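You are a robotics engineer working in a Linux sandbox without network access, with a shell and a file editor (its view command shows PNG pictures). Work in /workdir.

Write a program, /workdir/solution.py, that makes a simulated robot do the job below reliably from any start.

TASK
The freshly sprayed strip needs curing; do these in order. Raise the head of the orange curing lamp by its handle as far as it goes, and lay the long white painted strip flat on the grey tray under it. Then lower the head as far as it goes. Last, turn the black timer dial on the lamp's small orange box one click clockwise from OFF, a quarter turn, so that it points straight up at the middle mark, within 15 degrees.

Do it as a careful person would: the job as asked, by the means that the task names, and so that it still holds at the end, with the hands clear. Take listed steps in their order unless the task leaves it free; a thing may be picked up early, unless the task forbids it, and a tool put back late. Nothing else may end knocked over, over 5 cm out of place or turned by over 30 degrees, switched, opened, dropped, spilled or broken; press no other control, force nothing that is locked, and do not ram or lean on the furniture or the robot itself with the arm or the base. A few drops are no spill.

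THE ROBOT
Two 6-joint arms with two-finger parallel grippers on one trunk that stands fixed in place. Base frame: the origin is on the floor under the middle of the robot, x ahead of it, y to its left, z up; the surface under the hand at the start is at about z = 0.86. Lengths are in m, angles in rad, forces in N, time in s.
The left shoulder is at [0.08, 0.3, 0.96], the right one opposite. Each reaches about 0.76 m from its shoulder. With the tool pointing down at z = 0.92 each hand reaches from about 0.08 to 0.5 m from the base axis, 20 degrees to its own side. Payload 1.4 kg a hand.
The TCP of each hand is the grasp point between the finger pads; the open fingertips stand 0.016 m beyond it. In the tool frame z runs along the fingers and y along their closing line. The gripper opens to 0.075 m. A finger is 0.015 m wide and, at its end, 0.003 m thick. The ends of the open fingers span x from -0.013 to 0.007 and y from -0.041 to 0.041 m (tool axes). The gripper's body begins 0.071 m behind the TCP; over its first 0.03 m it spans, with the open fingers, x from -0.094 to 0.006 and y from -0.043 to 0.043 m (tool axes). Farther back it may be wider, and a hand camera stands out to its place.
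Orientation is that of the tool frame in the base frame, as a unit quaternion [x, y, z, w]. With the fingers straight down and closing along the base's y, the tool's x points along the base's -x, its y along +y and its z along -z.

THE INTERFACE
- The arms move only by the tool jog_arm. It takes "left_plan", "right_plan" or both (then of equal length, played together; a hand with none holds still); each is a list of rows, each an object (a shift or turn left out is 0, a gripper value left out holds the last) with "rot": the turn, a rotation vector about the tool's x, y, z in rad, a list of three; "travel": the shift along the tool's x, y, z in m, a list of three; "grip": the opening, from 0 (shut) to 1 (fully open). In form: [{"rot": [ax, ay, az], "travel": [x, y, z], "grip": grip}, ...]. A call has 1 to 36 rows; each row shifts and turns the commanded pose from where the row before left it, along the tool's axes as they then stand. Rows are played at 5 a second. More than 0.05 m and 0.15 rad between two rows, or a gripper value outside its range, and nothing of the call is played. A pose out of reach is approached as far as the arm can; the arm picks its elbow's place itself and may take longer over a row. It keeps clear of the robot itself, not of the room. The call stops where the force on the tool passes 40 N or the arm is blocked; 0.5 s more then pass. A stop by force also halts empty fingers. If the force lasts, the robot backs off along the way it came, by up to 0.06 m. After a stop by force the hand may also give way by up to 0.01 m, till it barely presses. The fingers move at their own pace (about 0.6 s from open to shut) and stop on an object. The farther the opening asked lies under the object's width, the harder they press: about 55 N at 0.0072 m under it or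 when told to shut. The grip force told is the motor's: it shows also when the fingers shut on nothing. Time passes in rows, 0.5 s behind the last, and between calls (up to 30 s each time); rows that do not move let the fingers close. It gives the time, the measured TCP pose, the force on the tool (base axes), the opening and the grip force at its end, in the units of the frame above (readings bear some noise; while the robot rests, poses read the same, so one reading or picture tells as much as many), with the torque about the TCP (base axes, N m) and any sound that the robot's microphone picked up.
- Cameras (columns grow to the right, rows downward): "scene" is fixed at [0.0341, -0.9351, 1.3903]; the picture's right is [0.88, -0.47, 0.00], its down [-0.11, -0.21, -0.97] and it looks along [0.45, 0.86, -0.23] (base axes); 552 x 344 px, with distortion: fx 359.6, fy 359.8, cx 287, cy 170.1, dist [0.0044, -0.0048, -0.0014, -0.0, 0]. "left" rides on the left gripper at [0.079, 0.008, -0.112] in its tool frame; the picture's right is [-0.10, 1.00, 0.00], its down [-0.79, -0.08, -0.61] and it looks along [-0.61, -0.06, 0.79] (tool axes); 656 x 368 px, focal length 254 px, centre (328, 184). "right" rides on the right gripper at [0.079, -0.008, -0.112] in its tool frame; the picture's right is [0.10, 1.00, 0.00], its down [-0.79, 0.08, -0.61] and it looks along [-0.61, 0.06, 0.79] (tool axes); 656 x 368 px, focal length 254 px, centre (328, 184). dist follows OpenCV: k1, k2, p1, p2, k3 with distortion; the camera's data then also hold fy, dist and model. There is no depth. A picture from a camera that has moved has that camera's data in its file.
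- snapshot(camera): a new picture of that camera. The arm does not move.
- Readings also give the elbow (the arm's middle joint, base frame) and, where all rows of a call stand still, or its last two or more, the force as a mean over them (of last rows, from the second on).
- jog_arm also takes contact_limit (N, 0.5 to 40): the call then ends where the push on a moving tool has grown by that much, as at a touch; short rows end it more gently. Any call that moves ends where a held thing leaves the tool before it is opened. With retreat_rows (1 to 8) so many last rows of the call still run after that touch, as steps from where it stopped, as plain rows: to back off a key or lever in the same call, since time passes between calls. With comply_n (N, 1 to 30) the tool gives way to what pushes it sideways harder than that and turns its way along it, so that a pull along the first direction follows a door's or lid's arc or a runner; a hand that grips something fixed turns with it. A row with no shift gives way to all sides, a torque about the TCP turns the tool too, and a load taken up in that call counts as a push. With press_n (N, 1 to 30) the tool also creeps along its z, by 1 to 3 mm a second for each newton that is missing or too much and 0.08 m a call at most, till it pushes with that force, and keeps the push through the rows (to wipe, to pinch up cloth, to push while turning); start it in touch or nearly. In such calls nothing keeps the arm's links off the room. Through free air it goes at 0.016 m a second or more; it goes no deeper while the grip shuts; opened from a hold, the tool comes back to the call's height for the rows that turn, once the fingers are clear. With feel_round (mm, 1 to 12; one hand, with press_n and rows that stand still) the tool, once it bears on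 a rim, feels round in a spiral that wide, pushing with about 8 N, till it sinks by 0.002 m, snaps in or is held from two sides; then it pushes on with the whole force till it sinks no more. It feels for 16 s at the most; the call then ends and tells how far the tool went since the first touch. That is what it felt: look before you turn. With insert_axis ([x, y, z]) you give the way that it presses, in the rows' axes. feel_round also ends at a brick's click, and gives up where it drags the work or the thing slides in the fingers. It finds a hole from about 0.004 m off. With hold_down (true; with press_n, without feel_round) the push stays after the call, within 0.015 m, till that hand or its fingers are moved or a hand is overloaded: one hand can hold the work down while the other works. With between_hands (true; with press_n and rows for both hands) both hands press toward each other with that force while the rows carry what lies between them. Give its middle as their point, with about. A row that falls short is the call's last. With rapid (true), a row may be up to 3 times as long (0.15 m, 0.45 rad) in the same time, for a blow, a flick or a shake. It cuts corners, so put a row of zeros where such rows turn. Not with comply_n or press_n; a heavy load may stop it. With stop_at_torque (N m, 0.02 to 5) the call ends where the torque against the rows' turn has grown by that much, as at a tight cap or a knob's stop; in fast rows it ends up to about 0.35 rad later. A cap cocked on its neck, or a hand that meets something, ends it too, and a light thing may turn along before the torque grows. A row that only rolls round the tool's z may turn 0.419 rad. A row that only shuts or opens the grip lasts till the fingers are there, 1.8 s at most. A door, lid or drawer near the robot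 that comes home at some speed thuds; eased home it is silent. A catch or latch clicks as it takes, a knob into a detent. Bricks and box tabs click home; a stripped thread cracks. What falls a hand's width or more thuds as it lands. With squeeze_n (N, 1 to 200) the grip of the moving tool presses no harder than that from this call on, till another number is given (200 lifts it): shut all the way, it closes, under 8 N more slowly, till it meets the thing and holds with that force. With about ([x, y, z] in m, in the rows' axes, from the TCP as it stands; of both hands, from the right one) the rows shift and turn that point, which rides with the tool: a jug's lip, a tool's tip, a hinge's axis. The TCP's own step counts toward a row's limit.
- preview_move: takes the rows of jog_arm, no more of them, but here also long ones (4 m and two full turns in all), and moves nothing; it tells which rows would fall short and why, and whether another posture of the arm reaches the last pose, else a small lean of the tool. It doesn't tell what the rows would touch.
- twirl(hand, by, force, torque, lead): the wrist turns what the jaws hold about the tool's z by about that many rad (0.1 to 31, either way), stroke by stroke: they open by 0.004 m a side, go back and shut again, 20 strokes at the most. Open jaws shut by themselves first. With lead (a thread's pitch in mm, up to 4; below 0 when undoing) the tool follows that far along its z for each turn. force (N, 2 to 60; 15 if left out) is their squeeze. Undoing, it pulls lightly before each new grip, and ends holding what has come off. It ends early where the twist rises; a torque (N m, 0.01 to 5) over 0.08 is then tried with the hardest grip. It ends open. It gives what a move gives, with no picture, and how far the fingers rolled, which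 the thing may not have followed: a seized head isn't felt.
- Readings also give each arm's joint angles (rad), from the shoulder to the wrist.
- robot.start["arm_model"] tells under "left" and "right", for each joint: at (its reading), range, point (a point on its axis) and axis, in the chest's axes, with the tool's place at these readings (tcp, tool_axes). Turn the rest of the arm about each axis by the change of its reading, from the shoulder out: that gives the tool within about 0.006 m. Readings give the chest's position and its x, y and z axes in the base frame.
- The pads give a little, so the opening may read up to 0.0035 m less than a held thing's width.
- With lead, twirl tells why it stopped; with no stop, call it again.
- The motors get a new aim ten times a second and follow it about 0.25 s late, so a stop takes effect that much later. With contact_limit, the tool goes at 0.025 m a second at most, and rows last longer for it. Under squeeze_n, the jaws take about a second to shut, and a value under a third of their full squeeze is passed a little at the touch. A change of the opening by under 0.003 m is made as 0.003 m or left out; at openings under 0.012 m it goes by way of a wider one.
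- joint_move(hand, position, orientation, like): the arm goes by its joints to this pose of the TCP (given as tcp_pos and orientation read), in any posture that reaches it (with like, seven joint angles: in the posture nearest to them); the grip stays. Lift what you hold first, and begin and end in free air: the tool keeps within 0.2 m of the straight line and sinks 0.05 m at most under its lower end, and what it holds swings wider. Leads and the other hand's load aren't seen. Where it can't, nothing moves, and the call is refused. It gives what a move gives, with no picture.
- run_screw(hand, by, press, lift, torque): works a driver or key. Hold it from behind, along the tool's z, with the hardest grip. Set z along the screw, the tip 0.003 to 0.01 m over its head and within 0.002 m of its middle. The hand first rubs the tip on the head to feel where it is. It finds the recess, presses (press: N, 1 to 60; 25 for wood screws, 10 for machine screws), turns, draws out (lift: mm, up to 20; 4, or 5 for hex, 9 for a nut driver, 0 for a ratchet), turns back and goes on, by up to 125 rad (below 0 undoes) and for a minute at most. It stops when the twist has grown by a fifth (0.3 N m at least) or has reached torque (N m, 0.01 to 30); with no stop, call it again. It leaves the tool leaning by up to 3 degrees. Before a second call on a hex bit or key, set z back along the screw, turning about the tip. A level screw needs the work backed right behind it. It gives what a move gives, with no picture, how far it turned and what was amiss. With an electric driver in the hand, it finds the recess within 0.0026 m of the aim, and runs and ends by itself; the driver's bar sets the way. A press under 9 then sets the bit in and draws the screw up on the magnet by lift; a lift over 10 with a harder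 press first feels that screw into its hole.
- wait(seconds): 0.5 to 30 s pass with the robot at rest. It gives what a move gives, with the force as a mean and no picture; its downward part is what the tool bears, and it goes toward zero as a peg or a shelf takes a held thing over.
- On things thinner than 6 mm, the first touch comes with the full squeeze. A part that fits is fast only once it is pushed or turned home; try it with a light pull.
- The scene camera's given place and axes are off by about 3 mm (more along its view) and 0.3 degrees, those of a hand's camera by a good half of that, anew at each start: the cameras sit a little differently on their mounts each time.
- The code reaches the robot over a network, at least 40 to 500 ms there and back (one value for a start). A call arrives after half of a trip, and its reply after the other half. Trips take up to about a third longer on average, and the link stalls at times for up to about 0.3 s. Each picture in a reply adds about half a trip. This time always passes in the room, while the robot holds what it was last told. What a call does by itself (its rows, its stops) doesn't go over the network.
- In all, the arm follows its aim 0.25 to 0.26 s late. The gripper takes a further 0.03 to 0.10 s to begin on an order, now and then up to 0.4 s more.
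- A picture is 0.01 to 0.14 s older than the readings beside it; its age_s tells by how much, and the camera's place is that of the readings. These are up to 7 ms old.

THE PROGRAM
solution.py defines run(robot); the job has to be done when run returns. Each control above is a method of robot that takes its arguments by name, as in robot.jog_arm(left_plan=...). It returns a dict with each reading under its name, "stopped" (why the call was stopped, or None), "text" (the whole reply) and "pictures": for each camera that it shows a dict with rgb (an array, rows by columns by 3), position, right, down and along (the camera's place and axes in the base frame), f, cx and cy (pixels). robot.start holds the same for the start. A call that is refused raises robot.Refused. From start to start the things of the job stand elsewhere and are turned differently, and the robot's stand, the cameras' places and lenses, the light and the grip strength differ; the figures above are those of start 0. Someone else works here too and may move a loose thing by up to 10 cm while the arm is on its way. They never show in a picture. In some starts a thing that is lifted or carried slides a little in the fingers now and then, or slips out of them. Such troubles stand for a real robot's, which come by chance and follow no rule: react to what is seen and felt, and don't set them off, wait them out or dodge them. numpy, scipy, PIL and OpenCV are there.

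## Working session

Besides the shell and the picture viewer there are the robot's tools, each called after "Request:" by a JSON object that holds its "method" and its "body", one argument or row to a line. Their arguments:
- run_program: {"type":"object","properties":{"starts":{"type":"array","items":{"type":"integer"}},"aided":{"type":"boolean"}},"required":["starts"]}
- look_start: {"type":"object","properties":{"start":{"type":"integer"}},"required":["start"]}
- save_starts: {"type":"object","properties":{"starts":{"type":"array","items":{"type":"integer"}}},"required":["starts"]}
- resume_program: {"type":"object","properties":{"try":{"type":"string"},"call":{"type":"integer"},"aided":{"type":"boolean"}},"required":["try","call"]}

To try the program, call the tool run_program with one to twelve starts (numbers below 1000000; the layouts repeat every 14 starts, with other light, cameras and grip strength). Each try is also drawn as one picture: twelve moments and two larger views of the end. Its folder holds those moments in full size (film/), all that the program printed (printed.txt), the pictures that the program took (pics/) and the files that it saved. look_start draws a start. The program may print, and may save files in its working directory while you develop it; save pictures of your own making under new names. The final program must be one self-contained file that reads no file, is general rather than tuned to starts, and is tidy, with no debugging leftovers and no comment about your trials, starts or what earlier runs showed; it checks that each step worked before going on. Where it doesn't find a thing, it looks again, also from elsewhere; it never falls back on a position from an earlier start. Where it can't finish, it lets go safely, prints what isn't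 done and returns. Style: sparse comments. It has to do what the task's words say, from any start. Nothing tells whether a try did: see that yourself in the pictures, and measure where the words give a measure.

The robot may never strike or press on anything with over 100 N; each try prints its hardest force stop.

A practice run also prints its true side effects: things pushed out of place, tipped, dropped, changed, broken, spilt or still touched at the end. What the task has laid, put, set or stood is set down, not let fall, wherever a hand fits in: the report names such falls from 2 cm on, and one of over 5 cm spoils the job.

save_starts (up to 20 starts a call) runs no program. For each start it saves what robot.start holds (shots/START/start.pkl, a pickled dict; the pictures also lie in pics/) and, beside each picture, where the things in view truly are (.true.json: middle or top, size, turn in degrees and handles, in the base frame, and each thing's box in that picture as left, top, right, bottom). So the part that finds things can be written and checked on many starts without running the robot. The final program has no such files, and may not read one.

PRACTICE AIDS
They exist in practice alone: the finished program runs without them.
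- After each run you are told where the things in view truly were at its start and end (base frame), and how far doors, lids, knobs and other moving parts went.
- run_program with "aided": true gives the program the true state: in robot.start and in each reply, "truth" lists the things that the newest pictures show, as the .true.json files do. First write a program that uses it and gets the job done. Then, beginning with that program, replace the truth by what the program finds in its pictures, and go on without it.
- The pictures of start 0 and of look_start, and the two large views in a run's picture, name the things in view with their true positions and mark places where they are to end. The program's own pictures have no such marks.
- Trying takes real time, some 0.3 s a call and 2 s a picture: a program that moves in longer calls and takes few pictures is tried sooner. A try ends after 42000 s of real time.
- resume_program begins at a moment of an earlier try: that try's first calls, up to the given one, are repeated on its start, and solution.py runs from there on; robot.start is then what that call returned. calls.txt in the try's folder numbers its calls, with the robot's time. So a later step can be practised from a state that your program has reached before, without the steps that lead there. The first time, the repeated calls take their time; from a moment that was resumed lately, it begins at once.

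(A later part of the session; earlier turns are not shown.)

```bash
cd /workdir/dev; wc -l src/*.py; cat src/a_base.py src/c_arm.py
```

```text
  197 src/a_base.py
  323 src/b_vision.py
  256 src/c_arm.py
  477 src/d_job.py
   36 src/hook.py
    6 src/x1.py
   19 src/x2.py
   18 src/x3.py
   14 src/x4.py
    7 src/x5.py
   28 src/x6.py
   28 src/x7.py
 1409 total
"""Cure the sprayed strip: lamp head up, strip onto the tray, head down, timer on.

All is planned in the lamp's frame: origin on the bench under the middle of the lamp head,
x toward the column, z up. Edges seen by the hand cameras feed one Kalman filter, which holds
where the things are and how far each arm's readings are off.
"""
from contextlib import suppress

import cv2
import numpy as np
from numpy.linalg import inv, norm
from scipy.optimize import minimize
from scipy.spatial.transform import Rotation

# The lamp's parts as boxes in its own frame; HEAD and HANDLE as they stand when fully raised.
TRAY = np.array([[-.1292, -.1988, 0], [.2072, .1988, .0145]])
LABEL = np.array([[-.1222, -.0651, .015], [-.0973, .0651, .015]])
COLUMN = np.array([[.165, -.0188, .015], [.2045, .0188, .533]])
HEAD = np.array([[-.078, -.1795, .370], [.0812, .1795, .4187]])
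HANDLE = np.array([[-.122, -.06, .388], [-.078, .06, .402]])
TIMER = np.array([[-.12, .202, 0], [0, .312, .172]])
PANEL = np.array([[-.12, .214, .017], [-.12, .3, .103]])
DISPLAY = np.array([[-.12, .2118, .122], [-.12, .3022, .1482]])
DIAL = np.array([[-.147, .239, .042], [-.12, .275, .078]])
DIAL_FACE = np.array([-.147, .257, .06])
HEAD_TRAVEL = .1
CURED_AREA = np.array([.08, .17])

# The strip about its middle, and the mixer from the corner of its foot that faces the lamp.
STRIP = np.array([[-.14, -.033, -.0095], [.14, .033, .0095]])
CONSOLE = np.array([[0, 0, 0], [.04, .3, .115]])
CONSOLE_SLOPE = np.array([[.04, 0, 0], [.08, .3, .165]])
MIXER = np.array([[.075, 0, 0], [.36, .3, .33]])
BENCH = np.array([[0, -2, -.8], [1, 2, 0]])
BESIDE = np.array([[-.25, -.6, 0], [.3, -.29, .03]])  # kept free for what lies right of the lamp
PAINT, GLARE = .0008, .5  # the white coat's thickness (m), and how far it shines over its edge (px)

UPPER_ARM, FOREARM, WRIST_LINK = .264, .252, .074
WRIST = np.array([-.0444, 0, -.1665])
STIFFNESS = np.array([80, 80, 80, 10, 10, 10])
OPENING = .075
RAISING = [(24, 27), (28, 31), (32, 34)] + [(35, 36)] * 20  # N at the start and end of each stroke
LEAN = .15  # leaning outward spares the shoulder's motor
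LOWERING = [(-6, -15), (-15, -21)] + [(-22, -28)] * 4
STRIP_WEIGHT, LIFT, HOVER, PUSH_TILT = 1.5, .012, .029, 39
STRIP_RIM = np.array([[x, y, z] for x in np.linspace(*STRIP[:, 0], 15) for y in STRIP[:, 1]
                      for z in STRIP[:, 2]] + [[x, 0, 0] for x in STRIP[:, 0]])
UP = np.array([0., 0, 1])
RANDOM = np.random.default_rng(0)


class Unfinished(Exception):
    pass


def vec(*parts):
    return np.stack(np.broadcast_arrays(*parts), -1).astype(float)


def dot(a, b):
    return (a * b).sum(-1)


def unit(v):
    return v / np.maximum(norm(v, axis=-1, keepdims=True), 1e-12)


def frame(place=(0, 0, 0), rotvec=(0, 0, 0)):
    place, rotvec = np.broadcast_arrays(np.asarray(place, float), np.asarray(rotvec, float))
    pose = np.tile(np.eye(4), place.shape[:-1] + (1, 1))
    turns = Rotation.from_rotvec(rotvec.reshape(-1, 3).copy()).as_matrix()
    pose[..., :3, :3] = turns.reshape(*place.shape, 3)
    pose[..., :3, 3] = place
    return pose


def rotvec_of(pose):
    turns = Rotation.from_matrix(pose[..., :3, :3].reshape(-1, 3, 3))
    return turns.as_rotvec().reshape(pose.shape[:-2] + (3,))


def place_of(pose):
    return pose[..., :3, 3]


def apply(pose, points):
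    return points @ np.swapaxes(pose[..., :3, :3], -1, -2) + pose[..., None, :3, 3]


def tool(place, yaw=0, tilt=0, roll=0):
    """Fingers down, leaned toward the heading `yaw` by `tilt`, rolled about them (degrees)."""
    return (frame(place, np.radians(vec(0, 0, yaw)))
            @ frame(rotvec=np.radians(vec(0, 180 - np.asarray(tilt), 0)))
            @ frame(rotvec=np.radians(vec(0, 0, roll))))


def at_height(pose, height):
    return raised(pose, height - pose[2, 3])


def raised(pose, height):
    return frame(np.multiply.outer(height, UP)) @ pose


def between(a, b, shares):
    a, b, shares = a[..., None, :, :], b[..., None, :, :], np.asarray(shares)[:, None]
    poses = a @ frame(rotvec=shares * rotvec_of(inv(a) @ b))
    poses[..., :3, 3] = place_of(a) + shares * (place_of(b) - place_of(a))
    return poses


def corners(box):
    return np.array([[x, y, z] for x in box[:, 0] for y in box[:, 1] for z in box[:, 2]])


def distance(points, box):
    x, y, z = (np.maximum(box[0, i] - points[..., i], points[..., i] - box[1, i]) for i in range(3))
    outside = np.sqrt(np.maximum(x, 0) ** 2 + np.maximum(y, 0) ** 2 + np.maximum(z, 0) ** 2)
    return outside + np.minimum(np.maximum(np.maximum(x, y), z), 0)


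def tray_gap(strip):
    """How far the strip is from the tray, seen from above."""
    return distance(apply(strip, STRIP_RIM) * [1, 1, 0], TRAY).min()


def peril(gap, scale=.007):
    return np.exp(-np.maximum(gap, 0) / scale) + 3 * np.maximum(-gap, 0) / scale


def explore(cost, guess, spread, rounds=12, count=150):
    """Cross-entropy search; `cost` takes a batch of candidates."""
    best = mean = np.array(guess, float)
    spread = np.array(spread, float)
    for _ in range(rounds):
        tries = np.vstack([best, mean, mean + spread * RANDOM.normal(size=(count, len(mean)))])
        elite = tries[np.argsort(cost(tries))[:count // 8]]
        best, mean, spread = elite[0], elite.mean(0), .35 * spread + .65 * elite.std(0)
    return best


def descend(cost, guess, scale):
    """Follow the slope of a batch cost to its nearest minimum."""
    def value_and_slope(u):
        values = cost(guess + scale * np.vstack([u, u + .01 * np.eye(len(u))]))
        return values[0], (values[1:] - values[0]) / .01

    found = minimize(value_and_slope, 0 * guess, jac=True, method="L-BFGS-B", options={"maxfun": 50})
    return guess + scale * found.x


class Belief:
    """Named groups of unknowns with one joint Gaussian over them all."""

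    def __init__(self):
        self.x, self.cov, self.slots = np.zeros(0), np.zeros((0, 0)), {}

    def __getitem__(self, name):
        return self.x[self.slots[name]]

    def reset(self, name, mean, sigma):
        if name not in self.slots:
            self.slots[name] = slice(len(self.x), len(self.x) + len(sigma))
            self.x, self.cov = np.pad(self.x, (0, len(sigma))), np.pad(self.cov, (0, len(sigma)))
        slot = self.slots[name]
        self.x[slot] = mean
        self.cov[slot] = self.cov[:, slot] = 0
        self.loosen(name, sigma)

    def loosen(self, name, sigma):
        self.cov[self.slots[name], self.slots[name]] += np.diag(np.square(sigma))

    def saved(self):
        return self.x.copy(), self.cov.copy()

    def knows(self, name):
        return np.diag(self.cov)[self.slots[name]].max() < .25

    def pose(self, name, x=None):
        """The lamp in the base frame; anything else in the lamp's frame."""
        v = (self.x if x is None else x)[..., self.slots[name]]
        if name == "head":
            return frame(v * -UP)
        if name == "bench":
            return frame(v * [1, 0, 0])
        if name == "mixer":
            return frame(vec(v[..., 0], v[..., 1], 0))
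        pose = frame(v[..., :3], v[..., 3:4] * UP)
        return pose @ frame(rotvec=vec(v[..., 4], v[..., 5], 0)) if name == "strip" else pose

    def solids(self):
        head, mixer, bench = (place_of(self.pose(name)) for name in ("head", "mixer", "bench"))
        return dict(bench=BENCH + bench, tray=TRAY, column=COLUMN, timer=TIMER, dial=DIAL,
                    head=HEAD + head, handle=HANDLE + head, console=CONSOLE + mixer,
                    slope=CONSOLE_SLOPE + mixer, mixer=MIXER + mixer, beside=BESIDE)


def hand_shape(opening, sign):
    """Balls (centre, radius) that cover the hand, in the tool frame."""
    back = np.linspace(.012, -.072, 8)
    back = vec(.004, np.interp(-back, (0, .028, .052), (0, .007, .02)), back, .004)
    front = np.array([-.005, -.011, -.018, -.027, -.037, -.048, -.06, -.073, -.086, -.098])
    front = vec(front, np.interp(-front, (.03, .098), (0, .02)),
                np.interp(-front, (.005, .033, .06, .098), (.012, -.028, -.05, -.064)), .004)
    root = vec(np.linspace(-.092, -.002, 7), .014, -.064, .01)
    finger = np.vstack([back, front, root]) + [0, opening / 2, 0, 0]
    body = [[x, y, -.086, .018] for x in (-.01, -.044, -.078) for y in (-.028, 0, .028)]
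    wrist_and_camera = [[-.044, 0, -.125, .042], [.086, sign * .008, -.121, .03], [.035, 0, -.12, .02]]
    return np.vstack([finger, finger * [1, -1, 1, 1], body, wrist_and_camera])


class Arm:
    """One arm. Poses are true poses in the lamp's frame unless they are called readings."""

    def __init__(self, robot, side, belief):
        self.robot, self.side, self.belief, self.reply = robot, side, belief, robot.start
        self.sign = 1 if side == "left" else -1
        points = apply(frame(robot.start["chest position"]),
                       np.array(robot.start["arm_model"][side]["point"]))
        self.base = vec(points[0, 0], points[0, 1], points[1, 2])
        self.aim, self.adrift, self.hold, self.load = self.reading(), False, None, 0
        self.margin, self.looked_from = 0, self.joints()
        points, axes, _ = self.posture(self.aim)
        self.lever = np.cross(axes, place_of(self.aim) - points)
        belief.reset(side + " joints", np.radians([0, .25, .3, .4, 0, 0]),
                     np.radians([.9, 1.1, 1.1, 3, 1.8, 3.5]))
        belief.reset(side + " shift", 0, [.003] * 3)
        belief.reset(side + " camera", 0, [.0015] * 3 + [.003] * 3)

    def reading(self):
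        turn = Rotation.from_quat(self.reply[self.side + "_orientation"])
        return frame(self.reply[self.side + "_tcp_pos"], turn.as_rotvec())

    def opening(self):
        return self.reply[self.side + "_grip_width"]

    def joints(self):
        return np.array(self.reply[self.side + "_joint angles"])

    def lookout(self, yaw=0, tilt=30):
        """A reading close to the shoulder and short of the bench, from which the work is seen."""
        return tool(self.base + [.23, -.05 * self.sign, .12], yaw, tilt)

    def posture(self, pose):
        """Points and axes of the six joints, and about how far the pose is within reach."""
        x, y, z = (pose[..., :3, i] for i in range(3))
        wrist = pose[..., :3, :3] @ WRIST + place_of(pose)
        out = unit((wrist - self.base) * [1, 1, 0])
        side = np.cross(UP, out)
        link = unit(z - dot(z, side)[..., None] * side)
        shoulder, knuckle = self.base + .02 * out, wrist - WRIST_LINK * link
        span, way = norm(knuckle - shoulder, axis=-1, keepdims=True), unit(knuckle - shoulder)
        along = (UPPER_ARM ** 2 - FOREARM ** 2 + span ** 2) / (2 * span)
        height = np.sqrt(np.maximum(UPPER_ARM ** 2 - along ** 2, 0))
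        elbow = shoulder + along * way + height * np.cross(way, side)
        swivel, forearm = np.cross(link, side), unit(knuckle - elbow)
        bend = np.arctan2(dot(np.cross(forearm, link), side), dot(forearm, link))
        roll = np.arctan2(dot(y, swivel), -dot(x, swivel))
        slack = np.min([.51 - span[..., 0], span[..., 0] - .12, .15 * (1.78 - bend),
                        .15 * (bend + 1.29), .15 * (2.05 - np.abs(roll)),
                        .15 * (np.arccos(np.abs(dot(z, side))) - .15), dot(wrist - self.base, out) - .05], 0)
        points = np.stack(np.broadcast_arrays(self.base, shoulder, elbow, knuckle, wrist, wrist), -2)
        return points, np.stack(np.broadcast_arrays(UP, side, side, side, swivel, z), -2), slack

    def skewed(self, pose, offsets):
        points, axes, _ = self.posture(pose)
        for i in reversed(range(6)):
            point = points[..., i, :]
            turn = frame(point, axes[..., i, :] * offsets[..., i, None])
            turn[..., :3, 3] -= dot(turn[..., :3, :3], point[..., None, :])
            pose = turn @ pose
        return pose

    def actual(self, reading, x):
        joints, shift, play = (x[..., self.belief.slots[name]]
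                               for name in (self.side + " joints", self.side + " shift", "play"))
        moved = frame(shift + play[..., 6:] - joints @ self.lever)
        return inv(self.belief.pose("lamp", x)) @ moved @ self.skewed(reading, joints + play[..., :6])

    def unshifted(self):
        joints, shift = self.belief[self.side + " joints"], self.belief[self.side + " shift"]
        return frame(joints @ self.lever - shift) @ self.belief.pose("lamp")

    def reading_for(self, pose):
        return self.skewed(self.unshifted() @ pose, -self.belief[self.side + " joints"])

    def pose_for(self, reading):
        return inv(self.unshifted()) @ self.skewed(reading, self.belief[self.side + " joints"])

    def pose(self):
        return self.pose_for(self.reading())

    def slack(self, poses):
        return np.minimum(self.posture(self.reading_for(poses))[2],
                          self.posture(self.unshifted() @ poses)[2])

    def give(self, readings, lean=0):
        """How far each joint yields for each newton that the hand pushes upward with, and `lean`
        times that outward."""
        points, axes, _ = self.posture(readings)
        push = UP + lean * np.cross(axes[..., 1:2, :], UP)
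        return dot(np.cross(axes, place_of(readings)[..., None, :] - points), push) / STIFFNESS

    def straining(self, poses, force, lean=0):
        """The command under which the hand, held at these poses, pushes upward with this force."""
        readings = self.reading_for(poses)
        return self.skewed(readings, force * self.give(readings, lean))

    def clearances(self, poses, opening=OPENING, near=(), strip=None):
        """For each solid, how far hand, wrist and forearm stay from it. The fingertips do not
        count toward those named in `near`."""
        hand = hand_shape(opening, self.sign)
        points, axes, _ = self.posture(self.unshifted() @ poses)
        elbow, knuckle, wrist = (points[..., i, :] for i in (2, 3, 4))
        arm = [wrist, wrist + .06 * axes[..., 4, :]]
        arm += [knuckle + share * (elbow - knuckle) for share in (0, .2, .4, .6, .8, 1)]
        arm = apply(inv(self.unshifted()), np.stack(arm, -2))
        balls = np.concatenate([apply(poses, hand[:, :3]), arm], -2)
        radii, tips = np.r_[hand[:, 3], [.04] * 8], np.r_[hand[:, 2] > -.03, [False] * 8]
        gaps = {name: distance(balls, box) for name, box in self.belief.solids().items()}
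        if self.belief.knows("strip"):
            strip = self.belief.pose("strip") if strip is None else strip
            gaps["strip"] = distance(apply(inv(strip), balls), STRIP)
        gaps = [(gap - radii + tips * (name in near)).min(-1) for name, gap in gaps.items()]
        return np.array(gaps) - self.margin

    def risk(self, poses, opening=OPENING, near=(), strip=None, scale=.005):
        return (peril(self.clearances(poses, opening, near, strip), scale).sum(0)
                + peril(self.slack(poses), .004))

    def play(self, rows, **options):
        for first in range(0, len(rows), 36):
            self.reply = self.robot.jog_arm(**{self.side + "_plan": rows[first:first + 36]}, **options)
            if self.reply["stopped"] or "out of reach" in self.reply["text"]:
                self.aim, self.adrift = self.reading(), True
                return False
        return True

    def steer(self, readings, step=.035, turn=.12, **options):
        """Lead the commanded pose through these readings. False if the arm was stopped."""
        rows = []
        for goal in readings:
            change = inv(self.aim) @ goal
            count = int(max(norm(place_of(change)) / step, norm(rotvec_of(change)) / turn)) + 1
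            for pose in between(self.aim, goal, np.arange(1, count + 1) / count):
                change, self.aim = inv(self.aim) @ pose, pose
                rows.append({"travel": place_of(change).tolist(), "rot": rotvec_of(change).tolist()})
        self.aim = frame(place_of(self.aim), rotvec_of(self.aim))
        return self.play(rows + [{}], **options)

    def regain(self):
        """A stop moves the commanded pose; in free air this makes it known again."""
        if self.adrift:
            with suppress(self.robot.Refused):
                self.reply = self.robot.joint_move(
                    hand=self.side, position=self.reply[self.side + "_tcp_pos"],
                    orientation=self.reply[self.side + "_orientation"],
                    like=self.reply[self.side + "_joint angles"])
                self.aim, self.adrift = self.reading(), False

    def move(self, poses, **options):
        return self.steer(self.straining(np.reshape(poses, (-1, 4, 4)), self.load), **options)

    def shift(self, way, **options):
        return self.steer([frame(self.belief.pose("lamp")[:3, :3] @ way) @ self.aim], **options)

    def travel(self, goal):
        """Go through free air by way of two points chosen to keep clear of everything."""
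        self.regain()
        start, opening = self.pose(), self.opening()

        def route(v):
            v = v.reshape(-1, 2, 4)
            vias = start @ frame(rotvec=v[..., 3:] * rotvec_of(inv(start) @ goal))
            vias[..., :3, 3] = v[..., :3]
            stops = np.stack(np.broadcast_arrays(start, vias[:, 0], vias[:, 1], goal), 1)
            return between(stops[:, :-1], stops[:, 1:], np.arange(1, 7) / 6).reshape(len(v), -1, 4, 4)

        def cost(v):
            poses = route(v)
            before = np.concatenate([np.broadcast_to(start, poses[:, :1].shape), poses[:, :-1]], 1)
            steps = norm((poses - before)[..., :3, :] * [.1, .1, .1, 1], axis=(-2, -1))
            return dot(steps, 1 + 30 * self.risk(poses, opening, scale=.012)) + 5 * dot(steps, steps)

        guess = np.c_[place_of(between(start, goal, [1 / 3, 2 / 3])), [1 / 3, 2 / 3]].ravel()
        if self.risk(route(guess), opening, scale=.012).max() > .1:
            guess = explore(cost, guess, [.06, .06, .06, .2] * 2, 8, 80)
        return self.move(route(guess)[0, 5::6])

    def park(self, yaw=0, tilt=30):
        self.travel(self.pose_for(self.lookout(yaw, tilt)))

    def miss(self, pose):
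        wanted, reading = self.reading_for(pose), self.reading()
        return place_of(wanted) - place_of(reading), rotvec_of(wanted @ inv(reading))

    def nudge(self, pose, spare=0, **options):
        """Shift the command by what the hand lacks to be at the pose, sparing a small error in
        height. If the hand does not follow, ease off and return False."""
        miss, twist = self.miss(pose)
        miss[2] *= abs(miss[2]) > spare
        aim = frame(rotvec=twist) @ self.aim
        aim[:3, 3] = place_of(self.aim) + miss
        lead = place_of(aim) - place_of(self.reading_for(pose))
        if norm(lead[:2]) > .018 + .004 * self.load or not -.016 < lead[2] < .03 + .01 * self.load:
            self.move(self.pose())
            return False
        return self.steer([aim], **options)

    def settle(self, pose, across=.0015, height=.0035):
        """Nudge until the soft joints have really brought the hand to the pose."""
        for _ in range(7):
            miss, twist = self.miss(pose)
            if norm(miss[:2]) < across and abs(miss[2]) < height and norm(twist) < 12 * across:
                return True
            if not self.nudge(pose, height / 2):
                return False
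        return norm(self.miss(pose)[0] / [across, across, height]) < 2

    def sweep(self, start, end):
        """Come down at `start`, push along to `end` for as long as the hand follows, and back off."""
        self.move(raised(start, .01))
        way = place_of(end) - place_of(start)
        steps = int(norm(way) / .02) + 1
        if self.settle(start, .003, .003):
            for pose in between(start, end, np.arange(1, steps + 1) / steps):
                if not self.nudge(pose, step=.008) or norm(self.miss(pose)[0]) > .015:
                    break
            self.move(frame(.005 * UP - .02 * unit(way)) @ self.pose())
        self.move(raised(self.pose(), .035))

    def bear(self, pose):
        """Correct the load that the commands allow for, from how far the hand hangs under the
        pose. False if the arm was stopped."""
        for _ in range(3):
            sag = self.miss(pose)[0][2]
            if -.006 < sag < .003:
                break
            self.load += .8 * sag / dot(self.give(self.reading()) ** 2, STIFFNESS)
            self.load = np.clip(self.load, 0, 6)
            if not self.move(pose):
                return False
        return True

    def grip(self, opening, **options):
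        return self.play([{"grip": opening / OPENING}, {}, {}], **options)

    def look(self):
        moved, self.looked_from = np.abs(self.joints() - self.looked_from).sum(), self.joints()
        self.belief.loosen(self.side + " joints", [.001 * np.sqrt(moved)] * 6)
        return Picture(self, self.robot.snapshot(camera=self.side)["pictures"][self.side])
```

```bash
cd /workdir/dev; cat src/d_job.py | head -420
```

```text
def lying(v, floor):
    """The strip's pose for (x, y, yaw) when it is level with its underside at this height."""
    return frame(vec(v[..., 0], v[..., 1], floor + STRIP[1, 2]), v[..., 2:3] * UP)


def apart(strip, other):
    return np.abs(apply(strip, STRIP) - apply(other, STRIP)).max()


def tip_depth(tilt):
    return .017 * np.cos(np.radians(tilt)) + .008 * np.sin(np.radians(tilt))


def hold_at(offset, tilt):
    """The hand in the strip's frame, taking it by its bare sides."""
    return tool(vec(offset - .005, 0, STRIP[0, 2] + .003 + tip_depth(tilt)), 0, tilt)


def dial_grip(angle, back=0):
    """The hand on the dial's bar at this angle, slanted so that it stays clear of the bench."""
    return frame(DIAL_FACE, vec(np.radians(angle - 90), 0, 0)) @ tool((-.005 - back, 0, .006), 0, 55)


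def approach(strip, hold):
    """Where the hand looks from, where it hovers, and the grip itself."""
    hover = strip @ raised(hold, HOVER)
    return np.array([hover @ frame((0, 0, -.045)), hover, strip @ hold])


def underfoot(strip):
    """What the fingertips have to come near when they work on the strip."""
    return ("strip", "tray" if strip[..., 2, 3].mean() > TRAY[1, 2] else "bench")


def grip_risk(arm, strip, hold, stages=3):
    """The risk at each of the open hand's last stages on its way to the strip."""
    return arm.risk(approach(strip, hold)[-stages:], OPENING, underfoot(strip) + ("bench",), strip)


class Job:
    def __init__(self, robot):
        self.robot, self.belief = robot, Belief()
        self.belief.reset("lamp", 0, [1] * 4)
        self.belief.reset("head", HEAD_TRAVEL / 2, [.035])
        self.belief.reset("strip", 0, [1] * 6)
        self.belief.reset("play", 0, [.001] * 9)
        self.forget_surroundings()
        self.left, self.right = Arm(robot, "left", self.belief), Arm(robot, "right", self.belief)

    def forget_surroundings(self):
        self.belief.reset("bench", TRAY[0, 0] - .1, [.03])
        self.belief.reset("mixer", (TRAY[0, 0] - .03, TIMER[1, 1] + .26), [.04] * 2)

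    def survey(self):
        for arm in (self.left, self.right):
            Picture(arm, self.robot.start["pictures"][arm.side]).fit("fingers")
            arm.steer([frame((0, 0, .03)) @ arm.aim, frame((-.08, 0, .04)) @ arm.aim, arm.lookout()])
        self.find_lamp()

    def find_lamp(self):
        arm = self.right
        if self.belief.knows("lamp"):
            arm.park()
        for yaw, tilt in ((0, 30), (20, 35), (-20, 35), (45, 35), (0, 50), (-40, 30)):
            arm.steer([arm.lookout(yaw, tilt)])
            picture = arm.look()
            if picture.find_lamp(arm.base[2] - .1):
                self.forget_surroundings()
                picture.fit("bench")
                return
        raise Unfinished("the lamp was not found")

    def handle_height(self):
        return HANDLE[:, 2].mean() - self.belief["head"][0]

    def see_head(self):
        picture = self.right.look()
        return picture.fit("lamp") and picture.fit("head")

    def find_head(self):
        for y, z, tilt in ((0, .32, 60), (-.06, .28, 65), (.06, .26, 55), (0, .34, 70)):
            self.right.travel(tool((-.26, y, z), 0, tilt))
            if self.see_head():
                return
            self.find_lamp()
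        raise Unfinished("the lamp head was not found")

    def handle_grip(self, end):
        """The wrist is soft, so the hand is swung sideways to give the load a short lever; the
        elbow is kept bent, as a straight one makes the force reading unsteady."""
        arm = self.right
        heights = np.array([[self.handle_height()], [end]])

        def grips(v, back=0):
            pose = tool(vec(HANDLE[0, 0] + .007 - back, v[..., 0], heights), 0, v[..., 2], -90)
            return pose @ frame(rotvec=np.radians(vec(0, v[..., 1], 0)))

        def cost(v):
            poses = grips(v)
            readings = arm.reading_for(poses)
            strained = arm.straining(poses, 35 if end > heights[0, 0] else -20)
            span = norm(arm.posture(readings)[0][..., 3, :] - arm.base, axis=-1).max(0)
            return (300 * np.abs(arm.give(readings)).max((0, 2)) + 2 * peril(.53 - span, .03)
                    + arm.risk(poses[0], .03, ("handle",), scale=.004) + peril(arm.slack(poses[1]), .004)
                    + peril(arm.slack(grips(v, .04)[0]) + .005, .004)
                    + peril(arm.posture(strained)[2].min(0) + .005, .004)
                    + peril(.04 - np.abs(v[:, 0]), .003))

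        return grips(explore(cost, (0, 40, 95), (.015, 12, 6))[None])[0, 0]

    def heave(self, grip, end, first, last):
        """One even stroke: take up the force `first`, go to the stop with up to `last`, ease off."""
        arm = self.right
        here = at_height(grip, arm.pose()[2, 3])
        there = at_height(grip, end + .008 * np.sign(last))
        rows = int(min(16, 3 + abs(there[2, 3] - here[2, 3]) / .006))
        shares = np.r_[np.arange(1, rows + 1) / rows, 1]
        poses = [*[here] * 8, *between(here, there, shares), *[at_height(grip, end)] * 6]
        light = 4 * np.sign(last)
        forces = np.r_[np.linspace(light, first, 9)[1:], first + (last - first) * shares,
                       np.linspace(last, light, 7)[1:]]
        whole = arm.steer(arm.straining(np.array(poses), forces[:, None], LEAN), step=.045)
        arm.steer([arm.straining(at_height(grip, arm.pose()[2, 3]), light, LEAN)])
        height = arm.pose()[2, 3]
        return abs(height - end) < .005 and (whole or abs(height - here[2, 3]) < .001)

    def move_head(self, slide, forces):
        arm, end = self.right, HANDLE[:, 2].mean() - slide
        forces = iter(forces)
        arm.grip(.045)
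        self.find_head()
        for _ in range(4):
            grip = self.handle_grip(end)
            arm.travel(frame((-.05, 0, 0)) @ grip)
            if not self.see_head():
                self.find_head()
                arm.travel(frame((-.05, 0, 0)) @ grip)
            grip = at_height(grip, self.handle_height())
            arm.settle(frame((-.035, 0, 0)) @ grip, .003, .004)
            arm.move(grip, step=.015)
            arm.settle(grip, .002, .003)
            arm.grip(0)
            if .008 < arm.opening() < .022:
                any(self.heave(grip, end, *pair) for pair in forces)
            arm.grip(.045)
            self.belief.reset("head", HANDLE[:, 2].mean() - arm.pose()[2, 3], [.012])
            self.belief.loosen("lamp", (.002, .002, 0, .01))
            arm.shift((-.055, 0, 0))
            if not self.see_head():
                self.find_head()
            if abs(self.belief["head"][0] - slide) < .004:
                return arm.park()
        raise Unfinished("the lamp head does not go to its stop")

    def strip_risk(self, poses):
        """How near the strip comes to things, and its middle to the edge of the bench."""
        rim, solids = apply(poses, STRIP_RIM), self.belief.solids()
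        edge = solids.pop("bench")[0, 0]
        gaps = np.array([distance(rim, box).min(-1) for box in solids.values()])
        return peril(gaps, .005).sum(0) + peril(poses[..., 0, 3] - edge - .008, .005)

    def plan_carry(self, arm):
        """Choose the grip and where to set the strip down: on the tray by the right hand, and by
        the left, which cannot reach the tray, on the bench in front of it."""
        onto_tray, edge = arm is self.right, self.belief["bench"][0]
        floor, heading = TRAY[1, 2] * onto_tray, -arm.sign * np.pi / 2
        turned = frame(rotvec=np.pi * UP)

        def cost(v, strip):
            hold, goal = hold_at(v[:, 0], v[:, 1]), lying(v[:, 2:], floor)
            total = (grip_risk(arm, strip, hold).sum(0) + grip_risk(arm, goal, hold, 2).sum(0)
                     + 5 * peril(arm.slack(approach(strip, hold)[1]), .009)
                     + self.strip_risk(raised(goal, LIFT)) + (v[:, 0] / .06) ** 2
                     + peril(.115 - np.abs(v[:, 0]), .003) + .5 * peril(40 - v[:, 1], 4) + peril(v[:, 1] - 10, 4))
            if onto_tray:
                skew = heading - v[:, 4]
                return (total + np.abs(v[:, 2]) / .08 + 3 * peril(v[:, 2] - TRAY[0, 0] - .012, .008)
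                        + ((v[:, 3] + .5 * v[:, 2] * skew) / .02) ** 2 + (skew / .2) ** 2)
            return (total + grip_risk(self.right, goal @ turned, hold_at(0, 27)).sum(0)
                    + peril(v[:, 2] - edge - .015, .007) + (v[:, 3] - .1) ** 2 / .02
                    + ((v[:, 4] - heading) / .15) ** 2)

        plans, spot = [], (-.07, 0, heading - .2) if onto_tray else (edge + .04, .12, heading)
        for strip in (self.belief.pose("strip"), self.belief.pose("strip") @ turned):
            for grip in ((0, 30), (-.1, 38)):
                if arm.slack(strip @ hold_at(*grip)) > -.1:
                    v = explore(lambda v: cost(v, strip), grip + spot, (.03, 5, .025, .02, .15), 12, 100)
                    plans.append((cost(v[None], strip)[0], strip, hold_at(*v[:2]), lying(v[2:], floor)))
        for _, strip, hold, goal in sorted(plans, key=lambda plan: plan[0]):
            if max(*grip_risk(arm, strip, hold), *grip_risk(arm, goal, hold, 2)) < .7:
                return strip, hold, goal
        return None

    def plan_route(self, arm, hold, start, goal):
        """Level poses of the strip, low over bench and tray, from above `start` to above `goal`."""
        floor = max(start[2, 3], goal[2, 3]) - STRIP[1, 2] + LIFT
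        start, goal = (np.r_[place_of(p)[:2], np.arctan2(p[1, 0], p[0, 0])] for p in (start, goal))
        weights = np.array([np.interp(np.arange(49), np.arange(0, 49, 8), k) for k in np.eye(7)]).T

        def route(v):
            stops = np.c_[np.tile(start, (len(v), 1)), v, np.tile(goal, (len(v), 1))]
            return weights @ stops.reshape(-1, 7, 3)

        def cost(v):
            path = route(v)
            poses, steps = lying(path, floor), norm(np.diff(path, axis=1) * [1, 1, .14], axis=-1)
            hand = arm.risk(poses[:, ::2] @ hold, .066, ("strip", "bench"), poses[:, ::2])
            risk = self.strip_risk(poses)[:, 1:] + hand.repeat(2, 1)[:, 1:-1]
            return dot(steps, 1 + 50 * steps) + 10 * dot(steps + .01, risk)

        even = np.linspace(0, 1, 7)[1:-1]
        guesses = start + (goal - start) * np.array([
            vec(even, even, even), vec([0, 0, .2, .4, .7], [.4, .8, 1, 1, 1], even),
            vec(0, [0, 0, .1, .4, .7], [.1, .4, .8, 1, 1])])
        lane = (self.belief["bench"][0] + DIAL[0, 0]) / 2 - .02
        guesses[2, :, 0] = start[0] + (lane - start[0]) * np.array([.5, 1, 1, 1, 1])
        guesses = guesses.reshape(3, -1)
        for guess in guesses[cost(guesses).argsort()]:
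            poses = lying(route(descend(cost, guess, np.tile([.01, .015, .06], 5))[None])[0], floor)
            if self.strip_risk(poses).max() < self.strip_risk(poses[[0, -1]]).max() + .6:
                return poses[::2]
        raise Unfinished("there is no room to carry the strip")

    def see_strip(self, arm):
        self.belief.loosen("strip", (.012, .012, 0, .08, 0, 0))
        for _ in range(2):
            picture = arm.look()
            picture.fit("lamp")
            if picture.fit("strip", 20, .85):
                if arm is self.left:
                    picture.fit("mixer")
                return True
            arm.play([{}])
        return False

    def nearer_first(self):
        past_timer = self.belief.knows("strip") and self.belief["strip"][1] < TIMER[0, 1]
        return (self.right, self.left) if past_timer else (self.left, self.right)

    def on_tray(self):
        return self.belief.knows("strip") and self.belief["strip"][2] > TRAY[1, 2]

    def glance(self, arm, yaw, tilt):
        """Look for the strip anew. Over the tray the hand tips up, or its fingers hide the ends."""
        arm.park(-arm.sign * yaw, tilt + 12 * (self.on_tray() and arm is self.right))
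        picture = arm.look()
        if not picture.fit("lamp") and yaw == 0:
            self.find_lamp()
        if arm is self.left:
            picture.fit("mixer")
        return picture if picture.find_strip() else None

    def find_strip(self):
        for yaw, tilt in ((0, 30), (30, 35), (-25, 30), (15, 15), (50, 35)):
            for arm in self.nearer_first():
                picture = self.glance(arm, yaw, tilt)
                if picture and (picture.shows_both_ends() or self.glance(arm, yaw + 8, tilt + 3)):
                    return
        raise Unfinished("the strip was not found")

    def follow_strip(self, arm, strip):
        """The strip's pose from a new look, the same way round as `strip`; None if it has moved."""
        if self.see_strip(arm):
            seen = self.belief.pose("strip")
            seen = seen @ frame(rotvec=np.pi * UP * (dot(seen[:3, 0], strip[:3, 0]) < 0))
            if apart(seen, strip) < .02:
                return seen
        return None

    def take_strip(self, arm, strip, hold):
        """Close the hand on the strip, looking again on the way down. Returns where it lies."""
        arm.grip(OPENING)
        arm.travel(approach(strip, hold)[0])
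        for _ in range(4):
            before, strip = strip, self.follow_strip(arm, strip)
            if strip is None or grip_risk(arm, strip, hold, 2).max() > 1.2:
                return None
            hover = approach(strip, hold)[1]
            if apart(strip, before) < .002 and norm(arm.miss(hover)[0] * [1, 1, .4]) < .0025:
                break
            if not arm.settle(hover):
                break
        if (norm(arm.miss(hover)[0][:2]) < .004
                and all(arm.nudge(strip @ raised(hold, height)) for height in (.018, .009, .001))
                and arm.settle(strip @ hold, .0025, .004)):
            arm.grip(0)
            return self.follow_strip(arm, strip) if self.holds_strip(arm) else None
        arm.margin += .003
        arm.move(arm.pose())
        return None

    def holds_strip(self, arm):
        return abs(arm.opening() - 2 * STRIP[1, 1]) < .006

    def carry_strip(self, arm, strip, hold, goal):
        strip = self.take_strip(arm, strip, hold)
        if strip is not None:
            route = self.plan_route(arm, hold, strip, goal) @ hold
            arm.hold, arm.load = hold, STRIP_WEIGHT
            for poses in np.split(route, [1, 7, 13, 19]):
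                if not (arm.move(poses, step=.02) and norm(arm.miss(poses[-1])[0][:2]) < .02
                        and arm.bear(poses[-1]) and self.holds_strip(arm)):
                    break
            else:
                arm.settle(route[-1], .003, .007)
            self.set_down(arm)
        arm.grip(OPENING)
        arm.steer([arm.aim @ inv(hold) @ raised(hold, HOVER + .005)], step=.012)
        arm.park()

    def set_down(self, arm):
        hold, arm.hold, arm.load = arm.hold, None, 0
        strip = arm.pose() @ inv(hold)
        spot = np.r_[strip[:2, 3], np.arctan2(strip[1, 0], strip[0, 0])]
        rest = lying(spot, TRAY[1, 2] * (tray_gap(strip) <= 0))
        self.belief.reset("strip", (*place_of(rest), spot[2], 0, 0), [.005] * 6)
        if self.holds_strip(arm):
            arm.move(raised(rest @ hold, -.003), step=.006)

    def skew(self):
        """How far the strip is turned from lying along the lamp head."""
        return np.pi / 2 - self.belief["strip"][3] % np.pi

    def push_strip(self):
        """The right hand cannot carry the strip far onto the tray, so two fingertips slide it on.
        They are set off toward the end that trails, which squares it up."""
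        arm = self.right

        def fingertips(x, y):
            place = (x - tip_depth(90 - PUSH_TILT), y, TRAY[1, 2] + .005 + tip_depth(PUSH_TILT))
            return tool(place, 0, PUSH_TILT)

        def behind():
            (x, y), skew = self.belief["strip"][:2], self.skew()
            return fingertips(x - STRIP[1, 1] - .09 * abs(skew) - .015,
                              y + STRIP[1, 1] * skew - np.clip(.15 * skew, -.028, .028))

        arm.grip(OPENING)
        arm.travel(raised(behind(), .06))
        if self.see_strip(arm):
            arm.sweep(behind(), fingertips(-STRIP[1, 1], behind()[1, 3]))
        arm.park()
        return True

    def shove_strip(self, arm, spot, way, length):
        """Slide the strip with the shut fingertips from a spot on its side; spot and way are in its
        own frame. False if the hand has no room for that."""
        tips = np.add(spot, .002 * UP) + np.outer([-.017, -.012, length - .006], way)
        strips = self.belief.pose("strip") @ frame(np.outer([0, 0, length + .006], way))[:, None]
        near = underfoot(strips)

        def stages(v):
            return tool(apply(self.belief.pose("strip"), tips)[:, None], *v.T) @ frame((0, 0, -.012))

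        def cost(v):
            poses = stages(v)
            return (arm.risk(poses, 0, near[1:], strips).sum(0) + (v[:, 1] / 90) ** 2
                    + arm.risk(raised(poses[0], .06), 0) + peril(arm.slack(poses).min(0), .012))

        options = np.array([explore(cost, (0, 40, roll), (20, 10, 25)) for roll in (-80, 0, 80)])
        best = options[[cost(options).argmin()]]
        if arm.risk(stages(best), 0, near, strips).max() > .7:
            return False
        arm.grip(0)
        arm.travel(raised(stages(best)[0, 0], .06))
        if self.see_strip(arm):
            arm.sweep(*stages(best)[::2, 0])
        arm.park()
        arm.grip(OPENING)
        return True

    def centre_strip(self, aside):
        way = np.array([-np.sign(aside * self.belief.pose("strip")[1, 0]), 0, 0])
        return self.shove_strip(self.right, -way * STRIP[1], way, min(abs(aside), .07))

    def free_strip(self):
        """Slide it off the timer or the mixer, toward the middle of the gap between them."""
        strip = self.belief.pose("strip")
        off = strip[1, 3] - (TIMER[1, 1] + self.belief["mixer"][1]) / 2
        way, ahead = np.array([0, -np.sign(off * strip[1, 1]), 0]), np.sign(strip[0, 0])
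        return any(self.shove_strip(self.left, (-back * ahead, 0, 0) - way * STRIP[1], way, .035)
                   for back in (.03, .07, .115))

    def strip_within(self, area):
        """Whether the strip lies flat on the tray, inside this half length and half width."""
        rim = apply(self.belief.pose("strip"), corners(STRIP)[::2])
        return (np.abs(rim[:, :2]) < area).all() and np.abs(rim[:, 2] - TRAY[1, 2]).max() < .004

    def advance_strip(self):
        """One move that brings the strip nearer to its place. False if none is needed or possible."""
        (x, y), skew = self.belief["strip"][:2], self.skew()
        level = self.strip_within(np.inf) and abs(skew) < .6
        short, aside = level and x < -.015, y + .5 * min(x, 0) * skew
        if short and abs(aside) < .016 and abs(skew) < .1 - 3.5 * x:
            return self.push_strip()
        if self.strip_within(CURED_AREA - .003):
            return False
        if level and abs(aside) > .016 and x > -.085 and self.centre_strip(aside):
            return True
        for arm in (self.right, self.left) if y < TIMER[1, 1] else (self.left,):
            plan = self.plan_carry(arm)
            if plan:
                self.carry_strip(arm, *plan)
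                return True
        if y > TIMER[1, 1]:
            return self.free_strip()
        return level and abs(aside) > .016 and self.centre_strip(aside) or short and self.push_strip()

    def lay_strip(self):
        self.find_strip()
        for _ in range(14):
            if not self.advance_strip():
                break
            self.find_strip()
        self.left.margin = self.right.margin = 0
        if not self.strip_within(CURED_AREA + .045):
            raise Unfinished("the strip does not lie on the tray under the head")

    def read_dial(self):
        arm = self.left
```

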